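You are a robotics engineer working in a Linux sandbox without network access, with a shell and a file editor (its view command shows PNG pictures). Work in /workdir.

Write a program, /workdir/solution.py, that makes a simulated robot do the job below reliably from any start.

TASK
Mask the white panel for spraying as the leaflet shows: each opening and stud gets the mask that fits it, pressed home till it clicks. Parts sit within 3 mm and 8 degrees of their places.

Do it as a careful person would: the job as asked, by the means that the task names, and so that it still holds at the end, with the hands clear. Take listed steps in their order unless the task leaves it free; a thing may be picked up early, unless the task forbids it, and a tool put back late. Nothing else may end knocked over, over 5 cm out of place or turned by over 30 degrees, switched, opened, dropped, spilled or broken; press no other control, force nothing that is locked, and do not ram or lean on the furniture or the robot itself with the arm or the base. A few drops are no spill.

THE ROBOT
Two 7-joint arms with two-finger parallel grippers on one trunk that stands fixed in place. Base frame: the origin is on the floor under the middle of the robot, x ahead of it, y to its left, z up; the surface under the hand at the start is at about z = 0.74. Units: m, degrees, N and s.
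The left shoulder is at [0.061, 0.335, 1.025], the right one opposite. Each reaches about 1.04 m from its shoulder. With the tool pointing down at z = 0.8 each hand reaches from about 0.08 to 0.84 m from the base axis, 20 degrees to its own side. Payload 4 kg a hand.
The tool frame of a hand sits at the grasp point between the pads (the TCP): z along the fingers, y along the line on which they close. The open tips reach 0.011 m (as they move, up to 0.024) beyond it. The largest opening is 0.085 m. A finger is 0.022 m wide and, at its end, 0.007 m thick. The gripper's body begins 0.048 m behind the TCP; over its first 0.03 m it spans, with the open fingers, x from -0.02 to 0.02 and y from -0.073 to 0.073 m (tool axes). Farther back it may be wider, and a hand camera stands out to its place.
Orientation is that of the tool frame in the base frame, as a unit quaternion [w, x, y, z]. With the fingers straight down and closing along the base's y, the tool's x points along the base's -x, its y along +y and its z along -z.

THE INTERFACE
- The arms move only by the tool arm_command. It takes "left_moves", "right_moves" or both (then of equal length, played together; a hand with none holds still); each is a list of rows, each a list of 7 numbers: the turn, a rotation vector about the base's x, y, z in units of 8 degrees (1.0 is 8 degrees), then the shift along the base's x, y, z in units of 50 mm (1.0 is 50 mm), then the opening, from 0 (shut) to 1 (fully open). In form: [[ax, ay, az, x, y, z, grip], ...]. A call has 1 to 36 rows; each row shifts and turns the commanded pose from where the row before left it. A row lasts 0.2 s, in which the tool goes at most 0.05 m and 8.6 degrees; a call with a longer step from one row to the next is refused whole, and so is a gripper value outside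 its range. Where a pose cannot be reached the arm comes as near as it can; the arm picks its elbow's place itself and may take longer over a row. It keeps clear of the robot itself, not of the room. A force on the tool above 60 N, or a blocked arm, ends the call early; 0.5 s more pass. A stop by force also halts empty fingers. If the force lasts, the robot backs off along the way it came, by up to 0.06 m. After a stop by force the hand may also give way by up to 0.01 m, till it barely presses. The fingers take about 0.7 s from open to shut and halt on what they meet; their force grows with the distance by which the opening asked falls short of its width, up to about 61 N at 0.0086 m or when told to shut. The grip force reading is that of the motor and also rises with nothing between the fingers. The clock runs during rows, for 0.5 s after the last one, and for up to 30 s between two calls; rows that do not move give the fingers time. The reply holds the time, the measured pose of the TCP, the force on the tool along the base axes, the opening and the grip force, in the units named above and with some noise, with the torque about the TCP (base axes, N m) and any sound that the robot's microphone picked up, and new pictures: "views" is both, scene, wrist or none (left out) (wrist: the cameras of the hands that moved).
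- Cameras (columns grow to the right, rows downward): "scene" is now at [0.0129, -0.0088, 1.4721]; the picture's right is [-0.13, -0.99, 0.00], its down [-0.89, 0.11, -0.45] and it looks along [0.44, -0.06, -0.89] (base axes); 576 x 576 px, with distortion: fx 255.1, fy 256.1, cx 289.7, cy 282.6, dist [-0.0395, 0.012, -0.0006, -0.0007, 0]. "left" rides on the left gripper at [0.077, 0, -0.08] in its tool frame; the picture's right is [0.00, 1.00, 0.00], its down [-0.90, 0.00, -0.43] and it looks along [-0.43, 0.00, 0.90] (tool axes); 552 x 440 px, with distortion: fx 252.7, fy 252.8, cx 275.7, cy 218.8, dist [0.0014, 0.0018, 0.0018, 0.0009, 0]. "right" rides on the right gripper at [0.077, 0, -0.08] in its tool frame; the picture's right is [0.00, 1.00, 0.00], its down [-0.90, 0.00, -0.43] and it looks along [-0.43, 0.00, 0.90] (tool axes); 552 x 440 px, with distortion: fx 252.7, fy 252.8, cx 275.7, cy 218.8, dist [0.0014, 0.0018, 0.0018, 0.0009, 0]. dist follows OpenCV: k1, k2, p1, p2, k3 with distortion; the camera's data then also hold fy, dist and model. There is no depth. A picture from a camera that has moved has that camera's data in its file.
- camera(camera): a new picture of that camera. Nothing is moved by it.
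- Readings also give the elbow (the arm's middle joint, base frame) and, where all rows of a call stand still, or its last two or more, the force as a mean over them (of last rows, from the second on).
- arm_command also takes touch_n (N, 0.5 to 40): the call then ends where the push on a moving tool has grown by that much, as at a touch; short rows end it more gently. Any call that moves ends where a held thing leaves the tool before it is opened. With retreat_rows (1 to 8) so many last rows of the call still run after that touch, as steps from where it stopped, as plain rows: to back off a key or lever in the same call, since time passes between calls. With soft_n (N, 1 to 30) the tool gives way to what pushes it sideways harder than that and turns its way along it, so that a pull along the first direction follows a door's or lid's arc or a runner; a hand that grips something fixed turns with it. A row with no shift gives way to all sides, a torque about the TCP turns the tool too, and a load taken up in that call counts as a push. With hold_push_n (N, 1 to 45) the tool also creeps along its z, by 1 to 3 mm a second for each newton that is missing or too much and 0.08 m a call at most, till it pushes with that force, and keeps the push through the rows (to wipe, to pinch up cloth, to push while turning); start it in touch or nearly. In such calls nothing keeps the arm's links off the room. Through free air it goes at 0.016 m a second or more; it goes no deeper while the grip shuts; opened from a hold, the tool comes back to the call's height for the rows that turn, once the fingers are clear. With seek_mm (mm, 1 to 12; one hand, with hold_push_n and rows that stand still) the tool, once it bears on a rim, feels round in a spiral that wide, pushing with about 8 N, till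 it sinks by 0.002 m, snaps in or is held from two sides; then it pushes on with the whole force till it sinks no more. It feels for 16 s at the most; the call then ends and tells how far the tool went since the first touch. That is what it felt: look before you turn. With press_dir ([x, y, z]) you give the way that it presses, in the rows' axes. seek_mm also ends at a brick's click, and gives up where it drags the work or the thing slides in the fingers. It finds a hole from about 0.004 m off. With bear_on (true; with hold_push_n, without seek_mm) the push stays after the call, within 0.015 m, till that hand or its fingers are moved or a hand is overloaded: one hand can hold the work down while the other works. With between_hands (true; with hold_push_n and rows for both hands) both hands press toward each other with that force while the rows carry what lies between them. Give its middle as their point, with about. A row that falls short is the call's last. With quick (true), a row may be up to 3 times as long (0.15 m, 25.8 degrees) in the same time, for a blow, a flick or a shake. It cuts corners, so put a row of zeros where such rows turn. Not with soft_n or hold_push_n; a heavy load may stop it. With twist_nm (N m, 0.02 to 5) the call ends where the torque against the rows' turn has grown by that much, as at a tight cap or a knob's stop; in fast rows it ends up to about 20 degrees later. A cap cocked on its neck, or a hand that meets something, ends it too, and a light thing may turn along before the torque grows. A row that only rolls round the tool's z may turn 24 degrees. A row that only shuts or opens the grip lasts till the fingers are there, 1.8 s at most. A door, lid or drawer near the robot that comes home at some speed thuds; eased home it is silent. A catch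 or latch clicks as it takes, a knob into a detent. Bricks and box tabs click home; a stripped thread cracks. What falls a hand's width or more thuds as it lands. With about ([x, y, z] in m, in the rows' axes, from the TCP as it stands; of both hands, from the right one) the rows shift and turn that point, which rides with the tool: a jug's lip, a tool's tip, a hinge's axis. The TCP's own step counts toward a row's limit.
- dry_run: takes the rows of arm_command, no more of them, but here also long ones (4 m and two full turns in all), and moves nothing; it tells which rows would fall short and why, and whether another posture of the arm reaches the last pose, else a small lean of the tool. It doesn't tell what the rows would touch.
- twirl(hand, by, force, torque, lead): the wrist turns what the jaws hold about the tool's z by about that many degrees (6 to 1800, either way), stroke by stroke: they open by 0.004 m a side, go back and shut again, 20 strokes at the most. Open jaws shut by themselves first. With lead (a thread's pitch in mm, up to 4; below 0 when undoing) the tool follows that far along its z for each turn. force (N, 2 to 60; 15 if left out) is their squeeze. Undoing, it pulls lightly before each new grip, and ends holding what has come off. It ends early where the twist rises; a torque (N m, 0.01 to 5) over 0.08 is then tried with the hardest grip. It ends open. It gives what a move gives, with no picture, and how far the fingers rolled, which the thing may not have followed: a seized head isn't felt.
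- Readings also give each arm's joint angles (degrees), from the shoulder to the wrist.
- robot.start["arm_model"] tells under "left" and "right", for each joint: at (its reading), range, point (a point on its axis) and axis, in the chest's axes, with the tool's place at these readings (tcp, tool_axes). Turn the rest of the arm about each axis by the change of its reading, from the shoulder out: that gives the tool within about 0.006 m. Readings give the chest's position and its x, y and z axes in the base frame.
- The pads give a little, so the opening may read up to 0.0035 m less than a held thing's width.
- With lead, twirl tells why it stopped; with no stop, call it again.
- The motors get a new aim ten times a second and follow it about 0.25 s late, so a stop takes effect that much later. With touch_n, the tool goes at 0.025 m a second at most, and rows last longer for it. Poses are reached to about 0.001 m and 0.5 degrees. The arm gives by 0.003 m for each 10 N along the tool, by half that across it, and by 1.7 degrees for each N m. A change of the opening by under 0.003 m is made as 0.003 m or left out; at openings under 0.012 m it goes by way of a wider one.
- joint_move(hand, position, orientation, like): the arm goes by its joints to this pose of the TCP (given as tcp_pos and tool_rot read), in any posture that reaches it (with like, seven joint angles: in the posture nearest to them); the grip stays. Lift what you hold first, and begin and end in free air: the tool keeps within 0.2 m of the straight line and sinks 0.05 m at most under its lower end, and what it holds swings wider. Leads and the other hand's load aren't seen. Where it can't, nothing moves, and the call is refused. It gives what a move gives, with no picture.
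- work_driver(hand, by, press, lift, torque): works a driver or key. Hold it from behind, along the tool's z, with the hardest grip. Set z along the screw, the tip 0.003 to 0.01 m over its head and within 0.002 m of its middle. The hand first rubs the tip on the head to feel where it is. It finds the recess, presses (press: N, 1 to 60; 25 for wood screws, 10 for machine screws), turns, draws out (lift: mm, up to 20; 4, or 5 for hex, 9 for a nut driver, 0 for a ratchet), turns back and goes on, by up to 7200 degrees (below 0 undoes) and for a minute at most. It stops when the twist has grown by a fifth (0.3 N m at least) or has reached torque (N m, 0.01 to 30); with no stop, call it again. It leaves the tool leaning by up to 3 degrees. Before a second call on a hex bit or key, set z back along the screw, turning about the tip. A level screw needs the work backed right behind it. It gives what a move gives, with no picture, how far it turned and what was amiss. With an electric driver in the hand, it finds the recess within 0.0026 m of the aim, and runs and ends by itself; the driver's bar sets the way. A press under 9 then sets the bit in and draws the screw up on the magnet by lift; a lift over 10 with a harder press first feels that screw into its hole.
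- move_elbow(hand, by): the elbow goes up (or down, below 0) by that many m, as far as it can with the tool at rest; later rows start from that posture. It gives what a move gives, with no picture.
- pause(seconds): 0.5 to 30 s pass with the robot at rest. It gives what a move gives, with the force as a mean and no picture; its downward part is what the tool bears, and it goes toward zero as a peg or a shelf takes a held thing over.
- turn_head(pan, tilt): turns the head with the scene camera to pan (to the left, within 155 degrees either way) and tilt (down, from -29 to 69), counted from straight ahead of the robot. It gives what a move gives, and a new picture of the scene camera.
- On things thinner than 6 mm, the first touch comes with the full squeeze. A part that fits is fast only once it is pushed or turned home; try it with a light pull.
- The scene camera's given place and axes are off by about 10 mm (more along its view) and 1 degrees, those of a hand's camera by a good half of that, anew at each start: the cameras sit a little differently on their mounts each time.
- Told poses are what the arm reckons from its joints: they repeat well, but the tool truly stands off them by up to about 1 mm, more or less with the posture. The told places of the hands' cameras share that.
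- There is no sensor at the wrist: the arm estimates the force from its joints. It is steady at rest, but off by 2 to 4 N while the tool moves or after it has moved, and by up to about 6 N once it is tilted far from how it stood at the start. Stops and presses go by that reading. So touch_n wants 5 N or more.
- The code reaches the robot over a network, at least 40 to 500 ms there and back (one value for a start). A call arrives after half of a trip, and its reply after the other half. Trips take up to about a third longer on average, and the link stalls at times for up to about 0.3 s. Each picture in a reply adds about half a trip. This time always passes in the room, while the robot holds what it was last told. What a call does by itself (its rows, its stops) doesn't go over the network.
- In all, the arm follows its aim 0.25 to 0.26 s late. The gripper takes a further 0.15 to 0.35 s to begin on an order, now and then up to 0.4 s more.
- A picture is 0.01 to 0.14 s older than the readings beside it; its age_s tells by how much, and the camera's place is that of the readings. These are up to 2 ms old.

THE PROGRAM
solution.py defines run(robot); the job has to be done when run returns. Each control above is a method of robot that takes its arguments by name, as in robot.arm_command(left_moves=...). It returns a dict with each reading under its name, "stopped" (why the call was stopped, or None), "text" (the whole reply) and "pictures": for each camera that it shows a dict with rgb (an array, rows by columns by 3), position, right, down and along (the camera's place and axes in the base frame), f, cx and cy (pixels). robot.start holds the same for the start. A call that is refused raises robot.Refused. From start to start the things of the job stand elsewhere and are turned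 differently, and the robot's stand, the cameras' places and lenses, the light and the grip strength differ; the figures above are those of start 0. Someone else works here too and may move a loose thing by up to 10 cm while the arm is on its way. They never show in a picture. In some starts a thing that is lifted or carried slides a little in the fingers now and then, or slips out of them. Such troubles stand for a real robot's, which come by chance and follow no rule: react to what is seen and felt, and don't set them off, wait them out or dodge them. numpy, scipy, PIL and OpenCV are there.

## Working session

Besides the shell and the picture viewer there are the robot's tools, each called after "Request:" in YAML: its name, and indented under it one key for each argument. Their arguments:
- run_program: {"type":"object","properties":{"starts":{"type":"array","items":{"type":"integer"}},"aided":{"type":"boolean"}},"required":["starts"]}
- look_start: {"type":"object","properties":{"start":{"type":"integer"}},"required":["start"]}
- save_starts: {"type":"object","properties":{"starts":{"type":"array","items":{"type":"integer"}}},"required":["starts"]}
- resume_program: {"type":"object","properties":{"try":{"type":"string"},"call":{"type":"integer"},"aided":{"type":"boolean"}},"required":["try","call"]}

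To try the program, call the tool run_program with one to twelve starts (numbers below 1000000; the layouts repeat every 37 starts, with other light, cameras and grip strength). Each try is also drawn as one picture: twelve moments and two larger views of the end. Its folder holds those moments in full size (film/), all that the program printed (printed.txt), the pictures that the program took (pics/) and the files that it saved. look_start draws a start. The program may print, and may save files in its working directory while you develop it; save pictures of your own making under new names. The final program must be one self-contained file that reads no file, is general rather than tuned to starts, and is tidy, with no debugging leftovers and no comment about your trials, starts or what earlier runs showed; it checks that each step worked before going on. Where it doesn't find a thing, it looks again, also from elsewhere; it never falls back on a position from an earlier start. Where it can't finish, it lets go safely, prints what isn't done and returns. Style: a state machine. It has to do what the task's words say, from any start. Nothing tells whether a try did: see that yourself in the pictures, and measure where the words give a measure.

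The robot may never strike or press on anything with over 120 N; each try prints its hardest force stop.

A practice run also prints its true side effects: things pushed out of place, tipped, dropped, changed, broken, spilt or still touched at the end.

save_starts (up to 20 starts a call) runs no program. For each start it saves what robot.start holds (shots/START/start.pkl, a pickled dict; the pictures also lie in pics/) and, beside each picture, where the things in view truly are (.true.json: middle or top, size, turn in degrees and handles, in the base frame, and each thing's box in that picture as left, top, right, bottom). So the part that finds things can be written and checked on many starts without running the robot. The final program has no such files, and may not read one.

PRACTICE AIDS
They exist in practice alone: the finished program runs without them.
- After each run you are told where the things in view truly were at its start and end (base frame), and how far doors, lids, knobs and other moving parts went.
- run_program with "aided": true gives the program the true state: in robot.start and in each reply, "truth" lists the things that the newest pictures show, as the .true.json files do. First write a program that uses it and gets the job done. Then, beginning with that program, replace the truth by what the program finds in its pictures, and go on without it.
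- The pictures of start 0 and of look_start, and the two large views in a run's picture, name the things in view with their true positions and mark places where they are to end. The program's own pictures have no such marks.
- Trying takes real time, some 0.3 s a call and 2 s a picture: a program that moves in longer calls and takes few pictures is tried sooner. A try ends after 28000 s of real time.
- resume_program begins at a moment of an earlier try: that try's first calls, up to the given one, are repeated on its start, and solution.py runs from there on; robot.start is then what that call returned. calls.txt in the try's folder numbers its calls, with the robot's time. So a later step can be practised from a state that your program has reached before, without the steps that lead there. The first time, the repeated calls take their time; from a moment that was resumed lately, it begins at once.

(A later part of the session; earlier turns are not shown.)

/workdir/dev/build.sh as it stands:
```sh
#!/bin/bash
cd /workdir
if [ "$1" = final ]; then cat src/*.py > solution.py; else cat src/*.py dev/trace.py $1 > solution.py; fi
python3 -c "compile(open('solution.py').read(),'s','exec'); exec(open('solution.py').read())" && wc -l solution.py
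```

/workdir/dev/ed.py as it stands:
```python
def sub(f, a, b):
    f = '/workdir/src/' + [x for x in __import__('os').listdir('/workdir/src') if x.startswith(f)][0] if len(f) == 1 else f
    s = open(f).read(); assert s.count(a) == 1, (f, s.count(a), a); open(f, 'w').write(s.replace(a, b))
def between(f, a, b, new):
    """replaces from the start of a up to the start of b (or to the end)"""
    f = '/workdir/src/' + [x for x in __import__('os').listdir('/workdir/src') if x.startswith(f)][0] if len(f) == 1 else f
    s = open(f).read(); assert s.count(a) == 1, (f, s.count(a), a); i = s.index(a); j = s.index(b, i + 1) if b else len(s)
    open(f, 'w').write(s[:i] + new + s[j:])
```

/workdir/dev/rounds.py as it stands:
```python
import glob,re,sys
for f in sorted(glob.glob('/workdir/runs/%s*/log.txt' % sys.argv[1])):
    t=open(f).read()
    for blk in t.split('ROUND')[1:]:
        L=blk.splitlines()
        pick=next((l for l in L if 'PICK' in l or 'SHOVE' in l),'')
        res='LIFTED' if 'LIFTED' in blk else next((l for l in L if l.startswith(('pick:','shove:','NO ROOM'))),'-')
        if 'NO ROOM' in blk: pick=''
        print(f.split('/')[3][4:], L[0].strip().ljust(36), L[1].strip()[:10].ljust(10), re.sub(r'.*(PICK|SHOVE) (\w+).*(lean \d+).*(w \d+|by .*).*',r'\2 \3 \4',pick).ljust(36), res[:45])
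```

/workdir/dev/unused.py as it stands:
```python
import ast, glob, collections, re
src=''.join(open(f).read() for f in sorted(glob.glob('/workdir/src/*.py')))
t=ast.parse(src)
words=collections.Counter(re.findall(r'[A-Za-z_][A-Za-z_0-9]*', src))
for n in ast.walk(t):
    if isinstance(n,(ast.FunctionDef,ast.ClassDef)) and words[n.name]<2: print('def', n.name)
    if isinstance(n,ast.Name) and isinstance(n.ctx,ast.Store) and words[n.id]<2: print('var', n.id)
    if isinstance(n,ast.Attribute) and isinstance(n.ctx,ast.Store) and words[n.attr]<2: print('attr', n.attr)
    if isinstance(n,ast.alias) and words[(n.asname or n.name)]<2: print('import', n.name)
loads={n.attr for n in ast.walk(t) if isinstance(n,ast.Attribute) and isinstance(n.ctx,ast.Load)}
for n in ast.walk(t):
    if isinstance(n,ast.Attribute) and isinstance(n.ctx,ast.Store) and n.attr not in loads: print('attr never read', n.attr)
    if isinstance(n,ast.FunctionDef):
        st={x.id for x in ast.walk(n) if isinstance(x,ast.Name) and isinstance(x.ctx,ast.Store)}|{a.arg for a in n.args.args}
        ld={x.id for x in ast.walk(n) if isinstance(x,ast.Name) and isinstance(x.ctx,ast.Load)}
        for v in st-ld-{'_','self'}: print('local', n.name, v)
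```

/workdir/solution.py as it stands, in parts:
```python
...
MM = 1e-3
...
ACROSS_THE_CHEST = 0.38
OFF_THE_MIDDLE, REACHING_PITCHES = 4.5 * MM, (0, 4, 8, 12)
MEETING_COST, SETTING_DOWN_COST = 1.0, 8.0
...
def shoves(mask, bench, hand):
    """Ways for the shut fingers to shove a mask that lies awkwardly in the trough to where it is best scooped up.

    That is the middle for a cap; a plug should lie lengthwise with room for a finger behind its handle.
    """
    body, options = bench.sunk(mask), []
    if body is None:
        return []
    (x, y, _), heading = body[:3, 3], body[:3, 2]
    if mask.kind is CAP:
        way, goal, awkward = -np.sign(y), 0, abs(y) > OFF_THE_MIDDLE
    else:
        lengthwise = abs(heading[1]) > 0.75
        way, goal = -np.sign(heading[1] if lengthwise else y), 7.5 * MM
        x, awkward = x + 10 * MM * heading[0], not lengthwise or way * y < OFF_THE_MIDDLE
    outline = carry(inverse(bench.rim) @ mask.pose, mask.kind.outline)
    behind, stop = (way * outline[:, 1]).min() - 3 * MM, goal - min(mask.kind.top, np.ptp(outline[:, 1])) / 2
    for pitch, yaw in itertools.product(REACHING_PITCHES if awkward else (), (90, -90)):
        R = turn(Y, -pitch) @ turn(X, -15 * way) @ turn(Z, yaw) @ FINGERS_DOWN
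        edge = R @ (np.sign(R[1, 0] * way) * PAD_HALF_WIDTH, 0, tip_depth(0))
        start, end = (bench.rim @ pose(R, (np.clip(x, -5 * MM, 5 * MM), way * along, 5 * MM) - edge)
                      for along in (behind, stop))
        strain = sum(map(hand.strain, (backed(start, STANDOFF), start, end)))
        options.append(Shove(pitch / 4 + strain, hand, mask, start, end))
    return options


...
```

Request:
run_program:
  starts: [440,477,430]

```text
start 440: the program ran to its end; ended at 726 s after 367 calls; force stops 0; side effects: none; picture: runs/062_start440/film.png
truly, at the start (base frame, m): window mask middle [0.566, 0.349, 0.755], turned -2.0 degrees; slot mask middle [0.595, 0.116, 0.748], turned -99.0 degrees; slot mask middle [0.757, 0.302, 0.748], turned -156.0 degrees; large masking plug middle [0.61, 0.044, 0.757], turned 177.0 degrees; medium masking plug middle [0.823, 0.122, 0.749], turned 27.0 degrees; medium masking plug middle [0.706, -0.321, 0.749], turned 29.0 degrees; masking cap middle [0.563, 0.014, 0.746], turned -49.0 degrees; masking cap middle [0.602, -0.106, 0.746], turned 31.0 degrees; masking cap middle [0.565, -0.243, 0.746], turned -145.0 degrees; small masking plug middle [0.773, 0.22, 0.75], turned -104.0 degrees; small masking plug middle [0.544, 0.1, 0.747], turned -4.0 degrees; small masking plug middle [0.577, -0.066, 0.747], turned 19.0 degrees; small masking plug middle [0.567, 0.167, 0.747], turned 58.0 degrees; sample cover middle [0.635, 0.46, 0.755], turned 0.0 degrees; brown mailer right inner wall middle [0.515, 0.543, 0.741], turned to 0.0 degrees (shut 90.0, open 0.0); brown mailer right wall top middle [0.515, 0.575, 0.741], turned to 0.0 degrees (shut 90.0, open 0.0)
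truly, at the end (base frame, m): window mask middle [0.566, 0.349, 0.755], turned -2.0 degrees; slot mask middle [0.595, 0.116, 0.748], turned -99.0 degrees; slot mask middle [0.757, 0.302, 0.748], turned -156.0 degrees; large masking plug middle [0.61, 0.044, 0.757], turned 177.0 degrees; medium masking plug middle [0.823, 0.122, 0.749], turned 27.0 degrees; medium masking plug middle [0.706, -0.321, 0.749], turned 29.0 degrees; masking cap middle [0.565, -0.149, 0.746], turned 90.0 degrees; masking cap middle [0.771, 0.224, 0.749], turned 0.0 degrees; masking cap middle [0.565, -0.243, 0.746], turned -145.0 degrees; small masking plug middle [0.607, -0.008, 0.747], turned -89.0 degrees; small masking plug middle [0.544, 0.1, 0.747], turned -4.0 degrees; small masking plug middle [0.577, -0.066, 0.747], turned 19.0 degrees; small masking plug middle [0.567, 0.167, 0.747], turned 58.0 degrees; brown mailer right inner wall middle [0.515, 0.543, 0.741], turned to 0.0 degrees (shut 90.0, open 0.0); brown mailer right wall top middle [0.515, 0.575, 0.741], turned to 0.0 degrees (shut 90.0, open 0.0); brown mailer right front ear middle [0.428, 0.614, 0.741], turned to -0.0 degrees (shut 90.0, open 0.0)
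truly, parts that move: brown mailer right inner wall turns from 90 (shut) to 0 (open) degrees: 0 at the start, 0 to 0 on the way, 0 at the end; brown mailer right wall top turns from 90 (shut) to 0 (open) degrees: 0 at the start, 0 to 0 on the way, 0 at the end; brown mailer right front ear turns from 90 (shut) to 0 (open) degrees: -0 at the start, -0 to -0 on the way, -0 at the end

start 477: the program ran to its end; ended at 577 s after 314 calls; force stops 0; side effects: none; picture: runs/062_start477/film.png
truly, at the start (base frame, m): window mask middle [0.566, 0.349, 0.755], turned -2.0 degrees; slot mask middle [0.595, 0.116, 0.748], turned -99.0 degrees; slot mask middle [0.757, 0.302, 0.748], turned -156.0 degrees; large masking plug middle [0.61, 0.044, 0.757], turned 177.0 degrees; medium masking plug middle [0.823, 0.122, 0.749], turned 27.0 degrees; medium masking plug middle [0.706, -0.321, 0.749], turned 29.0 degrees; masking cap middle [0.563, 0.014, 0.746], turned -49.0 degrees; masking cap middle [0.602, -0.106, 0.746], turned 31.0 degrees; masking cap middle [0.565, -0.243, 0.746], turned -145.0 degrees; small masking plug middle [0.773, 0.22, 0.75], turned -104.0 degrees; small masking plug middle [0.544, 0.1, 0.747], turned -4.0 degrees; small masking plug middle [0.577, -0.066, 0.747], turned 19.0 degrees; small masking plug middle [0.567, 0.167, 0.747], turned 58.0 degrees; sample cover middle [0.635, 0.46, 0.755], turned 0.0 degrees; brown mailer right inner wall middle [0.515, 0.543, 0.741], turned to 0.0 degrees (shut 90.0, open 0.0); brown mailer right wall top middle [0.515, 0.575, 0.741], turned to 0.0 degrees (shut 90.0, open 0.0)
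truly, at the end (base frame, m): window mask middle [0.566, 0.349, 0.755], turned -2.0 degrees; slot mask middle [0.595, 0.116, 0.748], turned -99.0 degrees; slot mask middle [0.757, 0.302, 0.748], turned -156.0 degrees; large masking plug middle [0.61, 0.044, 0.757], turned 177.0 degrees; medium masking plug middle [0.823, 0.122, 0.749], turned 27.0 degrees; medium masking plug middle [0.706, -0.321, 0.749], turned 29.0 degrees; masking cap middle [0.566, -0.149, 0.746], turned -90.0 degrees; masking cap middle [0.602, -0.106, 0.746], turned 31.0 degrees; masking cap middle [0.565, -0.243, 0.746], turned -145.0 degrees; small masking plug middle [0.605, -0.013, 0.747], turned -88.0 degrees; small masking plug middle [0.544, 0.1, 0.747], turned -4.0 degrees; small masking plug middle [0.577, -0.066, 0.747], turned 19.0 degrees; small masking plug middle [0.567, 0.167, 0.747], turned 58.0 degrees; brown mailer right inner wall middle [0.515, 0.543, 0.741], turned to 0.0 degrees (shut 90.0, open 0.0); brown mailer right wall top middle [0.515, 0.575, 0.741], turned to 0.0 degrees (shut 90.0, open 0.0); brown mailer right front ear middle [0.428, 0.614, 0.741], turned to -0.0 degrees (shut 90.0, open 0.0)
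truly, parts that move: brown mailer right inner wall turns from 90 (shut) to 0 (open) degrees: 0 at the start, 0 to 0 on the way, 0 at the end; brown mailer right wall top turns from 90 (shut) to 0 (open) degrees: 0 at the start, 0 to 0 on the way, 0 at the end; brown mailer right front ear turns from 90 (shut) to 0 (open) degrees: -0 at the start, -0 to -0 on the way, -0 at the end

start 430: the program ran to its end; ended at 689 s after 361 calls; force stops 0; side effects: none; picture: runs/062_start430/film.png
truly, at the start (base frame, m): window mask middle [0.474, 0.317, 0.755], turned 97.0 degrees; slot mask middle [0.45, 0.233, 0.748], turned 117.0 degrees; slot mask middle [0.464, 0.164, 0.748], turned -161.0 degrees; large masking plug middle [0.531, -0.04, 0.757], turned 176.0 degrees; medium masking plug middle [0.713, -0.278, 0.749], turned 18.0 degrees; medium masking plug middle [0.467, -0.31, 0.749], turned 152.0 degrees; masking cap middle [0.515, -0.341, 0.746], turned 139.0 degrees; masking cap middle [0.679, -0.332, 0.746], turned 13.0 degrees; masking cap middle [0.475, -0.167, 0.746], turned 77.0 degrees; small masking plug middle [0.76, 0.278, 0.747], turned -19.0 degrees; small masking plug middle [0.712, -0.084, 0.747], turned 95.0 degrees; small masking plug middle [0.675, 0.216, 0.75], turned 180.0 degrees; small masking plug middle [0.591, 0.144, 0.747], turned 164.0 degrees; sample cover middle [0.535, 0.46, 0.755], turned 0.0 degrees; retaining ring middle [0.54, -0.41, 0.748], turned 90.0 degrees; clogged nozzle middle [0.65, -0.437, 0.762], turned 90.0 degrees
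truly, at the end (base frame, m): window mask middle [0.474, 0.317, 0.755], turned 97.0 degrees; slot mask middle [0.45, 0.233, 0.748], turned 117.0 degrees; slot mask middle [0.464, 0.164, 0.748], turned -161.0 degrees; large masking plug middle [0.531, -0.04, 0.757], turned 176.0 degrees; medium masking plug middle [0.713, -0.278, 0.749], turned 18.0 degrees; medium masking plug middle [0.467, -0.31, 0.749], turned 152.0 degrees; masking cap middle [0.515, -0.341, 0.746], turned 139.0 degrees; masking cap middle [0.679, -0.332, 0.746], turned 13.0 degrees; masking cap middle [0.508, 0.052, 0.746], turned -90.0 degrees; small masking plug middle [0.76, 0.278, 0.747], turned -19.0 degrees; small masking plug middle [0.466, 0.0, 0.747], turned -92.0 degrees; small masking plug middle [0.591, 0.144, 0.747], turned 164.0 degrees; sample cover middle [0.535, 0.46, 0.755], turned 0.0 degrees; retaining ring middle [0.54, -0.41, 0.748], turned 90.0 degrees; brown mailer right inner wall middle [0.415, 0.543, 0.741], turned to 0.0 degrees (shut 90.0, open 0.0); air cap middle [0.54, -0.49, 0.758], turned -90.0 degrees
truly, parts that move: brown mailer right inner wall turns from 90 (shut) to 0 (open) degrees: 0 at the start, 0 to 0 on the way, 0 at the end
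```

```bash
cd /workdir && python dev/rounds.py 062; grep -n "stopped\|text" runs/062_*/log.txt | cut -c1-200 | head
```

```text
start430 1 [ 51 215  10] [-0.2  1.  -0. ]     sink 0.012 red lean 14 w 24                     LIFTED
start430 2 [ 44 216  10] [ 0.  1. -0.]        slide      red lean 15 by [-0.  -6.4  0. ]      -
start430 3 [ 43 213  10] [-0.  1. -0.]        sink 0.012 red lean 14 w 24                     LIFTED
start430 4 [ 51 220  10] [ 0.  1. -0.]        slide      red lean 15 by [ -0.  -10.5   0. ]   -
start430 5 [ 51 212  10] [-0.  1. -0.]        sink 0.012 red lean 14 w 24                     LIFTED
start430 6 [ 47 207  15] [ 0.1  0.9 -0.4]     sink 0.000 red lean 0 w 14                      LIFTED
start430 7 [ 43 230   9] [0.1 1.  0. ]        slide      yellow lean 15 by [-0.  -8.3  0. ]   -
start430 8 [ 43 224   9] [0.1 1.  0. ]        sink 0.012 yellow lean 0 w 0                    pick: the fingers missed the cap
start430 9 [ 43 227   9] [ 0. -1. -0.]        sink 0.012 yellow lean 0 w 0                    LIFTED
start430 10 [ 54 222   9] [-0.  1.  0.]       sink 0.012 yellow lean 0 w 0                    LIFTED
start430 11 [ 48 241   9] [ 0. -1. -0.]       slide      yellow lean 15 by [ -0.1 -18.6   0. ] -
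start430 12 [ 47 223   9] [-0. -1.  0.]       sink 0.012 yellow lean 0 w 0                    LIFTED
start440 1 [ 48 220  10] [-0.2 -1.  -0. ]     slide      red lean 16 by [ 0.1 21.   0. ]      -
start440 2 [ 44 233  10] [-0.2 -1.  -0. ]     sink 0.013 red lean 4 w 24                      LIFTED
start440 3 [ 40 229  10] [ 0.3 -1.  -0. ]     slide      red lean 16 by [ 0.  12.5  0. ]      -
start440 4 [ 40 233  10] [ 0.2 -1.  -0. ]     sink 0.013 red lean 4 w 24                      LIFTED
start440 5 [ 52 222  10] [-0.1  1.  -0. ]     slide      red lean 17 by [ -0.  -12.3   0. ]   -
start440 6 [ 53 216  10] [-0.  1. -0.]        sink 0.013 red lean 4 w 24                      LIFTED
start440 7 [ 47 242   9] [-0. -1. -0.]        slide      yellow lean 17 by [ -0.1 -20.1   0. ] -
start440 8 [ 49 223   9] [ 0.1 -1.  -0. ]     sink 0.013 yellow lean 4 w 0                    LIFTED
start440 9 [ 39 226   9] [-0.4  0.9  0. ]     sink 0.013 yellow lean 4 w 0                    LIFTED
start440 10 [ 54 236   9] [-0.1  1.  -0. ]    slide      yellow lean 17 by [ -0.1 -13.8   0. ] -
start440 11 [ 54 223   9] [ 0.1 -1.   0. ]    sink 0.013 yellow lean 4 w 0                    LIFTED
start440 12 [ 46 238   9] [ 0.1 -1.  -0. ]    slide      yellow lean 17 by [ -0.1 -16.    0. ] -
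start477 1 [ 48 220  10] [-0.2 -1.  -0. ]     slide      red lean 16 by [-0.  21.2  0. ]      -
start477 2 [ 39 234  10] [-0.2 -1.  -0. ]     sink 0.013 red lean 4 w 24                      LIFTED
start477 3 [ 47 227  10] [-0.1 -1.  -0. ]     slide      red lean 16 by [-0.  13.2  0. ]      -
start477 4 [ 48 233  10] [-0. -1. -0.]        sink 0.013 red lean 4 w 24                      LIFTED
start477 5 [ 40 227  10] [ 0.  1. -0.]        slide      red lean 17 by [  0. -17.   0.]      -
start477 6 [ 40 216  10] [-0.  1. -0.]        sink 0.013 red lean 15 w 24                     pick: the fingers met something on their way 
start477 7 [ 40 215  10] [-0.  1. -0.]        sink 0.013 red lean 15 w 24                     pick: the fingers met something on their way 
start477 8 [ 40 216  10] [-0.  1. -0.]        sink 0.013 red lean 15 w 24                     pick: the fingers met something on their way 
start477 9 [ 40 216  10] [-0.  1. -0.]        sink 0.013 red lean 15 w 24                     LIFTED
start477 10 [ 47 238   9] [ 0. -1. -0.]       slide      yellow lean 17 by [  0.  -16.4   0. ] -
start477 11 [ 47 223   9] [ 0. -1.  0.]       sink 0.013 yellow lean 4 w 0                    pick: the fingers missed the cap
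start477 12 [ 47 222   9] [ 0. -1.  0.]       sink 0.014 yellow lean 8 w 0                    LIFTED
runs/062_start430/log.txt:609:    stopped: stopped in row 7 (left hand): the force on the tool changed by as much as was asked; the commanded pose now lies on the row's line, as far along as th
runs/062_start430/log.txt:845:    stopped: stopped in row 2 (left hand): the held thing left the tool; the commanded pose is now the measured one
runs/062_start477/log.txt:626:    stopped: stopped in row 7 (left hand): the force on the tool changed by as much as was asked; the commanded pose now lies on the row's line, as far along as th
runs/062_start477/log.txt:761:    stopped: stopped in row 8 (left hand): the force on the tool changed by as much as was asked; the commanded pose now lies on the row's line, as far along as th
runs/062_start477/log.txt:882:    stopped: stopped in row 7 (left hand): the force on the tool changed by as much as was asked; the commanded pose now lies on the row's line, as far along as th
runs/062_start477/log.txt:1254:    stopped: stopped in row 2 (left hand): the held thing left the tool; the commanded pose is now the measured one
```

```bash
cd /workdir && python - <<'EOF'
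import sys; sys.path.insert(0,'dev')
from ed import *
sub('i', "OFF_THE_MIDDLE, REACHING_PITCHES = 4.5 * MM,", "OFF_THE_MIDDLE, REACHING_PITCHES = 6 * MM,")
sub('i', "not lengthwise or way * y < OFF_THE_MIDDLE", "not lengthwise or way * y < OFF_THE_MIDDLE / 2")
EOF
dev/build.sh final; cp solution.py dev/final_v6.py; rm -rf /tmp/src_v6; cp -r src /tmp/src_v6; python dev/unused.py; awk 'length > 120' solution.py; python -m pyflakes solution.py 2>&1 | head; diff dev/final_v5.py solution.py
```

```text
2275 solution.py
def locate
def survey
def choose
def dispatch
def hand_over
def seat
def press
def recover
def inspect
def give_up
def finish
python3.13: No module named pyflakes
362a363,366
>     def as_told(self, T):
>         """A pose on the bench as the arm reckons it in the posture of this view."""
>         return self.told @ self.hand.mount_error @ inverse(self.camera) @ T
> 
1028c1032
<         self.panel = self.foot = self.fixtures = self.leaflets = self.ground = self.support = None
---
>         self.panel = self.foot = self.rim = self.fixtures = self.leaflets = self.ground = self.support = None
1034a1039
>         self.rim = self.foot @ pose(p=(*TROUGH.mean(0)[:2], TROUGH[1, 2]))
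1067a1073,1077
>     def sunk(self, mask):
>         """The pose of a mask's body, from the middle of the trough's rim; None unless it lies sunk in there."""
>         body = inverse(self.rim) @ mask.pose @ pose(p=Z * mask.kind.top / 2)
>         return body if body[2, 3] < 0 and self.in_trough(mask.middle) else None
> 
1186a1197
>         """The points that no known mask accounts for; one that lies sunk shows well beside its place."""
1190,1191c1201,1202
<                 hull = cv2.convexHull(outline.astype(np.float32))
<                 points = points[[cv2.pointPolygonTest(hull, (x, y), True) < -3 for x, y in points[:, :2] / MM]]
---
>                 hull, margin = cv2.convexHull(outline.astype(np.float32)), 3 if self.sunk(mask) is None else 12
>                 points = points[[cv2.pointPolygonTest(hull, (x, y), True) < -margin for x, y in points[:, :2] / MM]]
1198c1209
< FEELING_PUSH, PUSHES, DABS = 8, (22, 34, 45), 12
---
> SKIMMING_PUSH, FEELING_PUSH, PUSHES, DABS = 5, 8, (22, 34, 45), 12
1443a1455
> OFF_THE_MIDDLE, REACHING_PITCHES = 6 * MM, (0, 4, 8, 12)
1448a1461
> Shove = namedtuple('Shove', 'cost hand mask start end')
1535c1548
<     """Grips from flange to top on a mask that lies sunk in the trough.
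---
>     """Grips along the trough on a mask that lies sunk in it.
1538c1551,1570
<     levers it up by the nose, while the other comes along the rim.
---
>     levers it up by the nose, while the other comes along the rim. Pitching the hand adds to its reach.
>     """
>     body, length, grips = bench.sunk(mask), mask.kind.top, []
>     if body is None:
>         return []
>     x, y = body[:2, 3]
>     width = min(length, np.ptp(mask.kind.outline @ body[1, :3]))
>     roll, y = (14 * np.sign(y), y) if abs(y) > OFF_THE_MIDDLE else (0, y / 2)
>     for pitch, half in itertools.product(REACHING_PITCHES, (0, 180)):
>         tips = pose(turn(Y, -pitch) @ turn(X, roll) @ turn(Z, half) @ FINGERS_DOWN, (x / 4, y, -4.5 * MM))
>         sink = (12 + pitch / 4) * MM
>         tool = inverse(mask.pose) @ bench.rim @ backed(tips, tip_depth(width) + sink)
>         grips.append(Grip(tool, width, length + 2 * MM, 2 + pitch / 5, sink))
>     return grips
> 
> 
> def shoves(mask, bench, hand):
>     """Ways for the shut fingers to shove a mask that lies awkwardly in the trough to where it is best scooped up.
> 
>     That is the middle for a cap; a plug should lie lengthwise with room for a finger behind its handle.
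1540,1542c1572,1573
<     width, sink, rim = mask.kind.top, 12 * MM, np.append(TROUGH.mean(0)[:2], TROUGH[1, 2])
<     x, y, z = carry(inverse(bench.foot) @ mask.pose, Z * width / 2) - rim
<     if z > 0 or not bench.in_trough(mask.middle):
---
>     body, options = bench.sunk(mask), []
>     if body is None:
1544,1547c1575,1591
<     roll, y = (14 * np.sign(y), y) if abs(y) > 4.5 * MM else (0, y / 2)
<     tips = pose(turn(X, roll) @ FINGERS_DOWN, rim + (x / 4, y, -4.5 * MM))
<     tool = inverse(mask.pose) @ bench.foot @ backed(tips, tip_depth(width) + sink)
<     return [Grip(tool @ pose(turn(Z, half)), width, width + 2 * MM, 2, sink) for half in (0, 180)]
---
>     (x, y, _), heading = body[:3, 3], body[:3, 2]
>     if mask.kind is CAP:
>         way, goal, awkward = -np.sign(y), 0, abs(y) > OFF_THE_MIDDLE
>     else:
>         lengthwise = abs(heading[1]) > 0.75
>         way, goal = -np.sign(heading[1] if lengthwise else y), 7.5 * MM
>         x, awkward = x + 10 * MM * heading[0], not lengthwise or way * y < OFF_THE_MIDDLE / 2
>     outline = carry(inverse(bench.rim) @ mask.pose, mask.kind.outline)
>     behind, stop = (way * outline[:, 1]).min() - 3 * MM, goal - min(mask.kind.top, np.ptp(outline[:, 1])) / 2
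>     for pitch, yaw in itertools.product(REACHING_PITCHES if awkward else (), (90, -90)):
>         R = turn(Y, -pitch) @ turn(X, -15 * way) @ turn(Z, yaw) @ FINGERS_DOWN
>         edge = R @ (np.sign(R[1, 0] * way) * PAD_HALF_WIDTH, 0, tip_depth(0))
>         start, end = (bench.rim @ pose(R, (np.clip(x, -5 * MM, 5 * MM), way * along, 5 * MM) - edge)
>                       for along in (behind, stop))
>         strain = sum(map(hand.strain, (backed(start, STANDOFF), start, end)))
>         options.append(Shove(pitch / 4 + strain, hand, mask, start, end))
>     return options
1686a1731,1736
>     def shove(self, masks):
>         """The cheapest way to shove one of the masks along the trough, if any is in need of that."""
>         options = [way for mask in masks for hand in self.rig.hands for way in shoves(mask, self.bench, hand)]
>         return first_good(options, lambda way: all(clears(self.bench.relief([way.mask]), T, 0, 2, (0, 30))
>                                                    for T in (way.start, way.end)))
> 
1813a1864
>     SHOVE = auto()
1969,1974c2020,2028
<         self.planner = Planner(self.rig, kind)
<         for candidates, self.only_to_move in ((masks, False), (masks, True), (neighbours, True)):
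<             self.chosen = self.planner.pick(candidates, self.failures, self.only_to_move)
<             if self.chosen:
<                 return State.PICK
<         raise Setback('no room for the fingers round the %s' % kind.name)
---
>         self.planner = planner = Planner(self.rig, kind)
>         to_shove = [] if isinstance(self.chosen, Shove) else masks
>         direct = planner.pick(masks, self.failures)
>         self.only_to_move = direct is None
>         self.chosen = (direct or planner.shove(to_shove) or planner.pick(masks, self.failures, True)
>                        or planner.pick(neighbours, self.failures, True))
>         if self.chosen is None:
>             raise Setback('no room for the fingers round the %s' % kind.name)
>         return State.SHOVE if isinstance(self.chosen, Shove) else State.PICK
1990a2045,2062
>     def shove(self):
>         """Sets the shut fingers down behind a mask in the trough, shoves it along, and looks where it has got to."""
>         rig = self.rig
>         _, hand, mask, start, end = self.chosen
>         idle = rig.other(hand)
>         self.detours += 1
>         hand.grip = 0
>         rig.travel({hand: backed(start, STANDOFF), idle: idle.park})
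>         view, before = self.look_closely(hand, mask)
>         if norm(mask.middle - before.middle) > 4 * MM:
>             return State.CHOOSE
>         for back in (20 * MM, 0):
>             rig.settle(hand, backed(view.as_told(start), back))
>         rig.push(hand, SKIMMING_PUSH)
>         rig.glide(hand, end @ inverse(start) @ hand.pose, 2 * MM, hold_push_n=SKIMMING_PUSH, press_dir=[0, 0, -1])
>         rig.glide(hand, shifted(hand.pose, 30 * MM * Z), 8 * MM)
>         return State.SURVEY
> 
2012d2083
<         as_told = view.told @ hand.mount_error @ inverse(view.camera)
2014c2085
<         rig.feel_in(hand, backed(as_told @ tool, -grip.sink))
---
>         rig.feel_in(hand, backed(view.as_told(tool), -grip.sink))
2024c2095
<         mask.pose = kind.squared(inverse(hand.pose) @ as_told @ mask.pose, Y)
---
>         mask.pose = kind.squared(inverse(hand.pose) @ view.as_told(mask.pose), Y)
```

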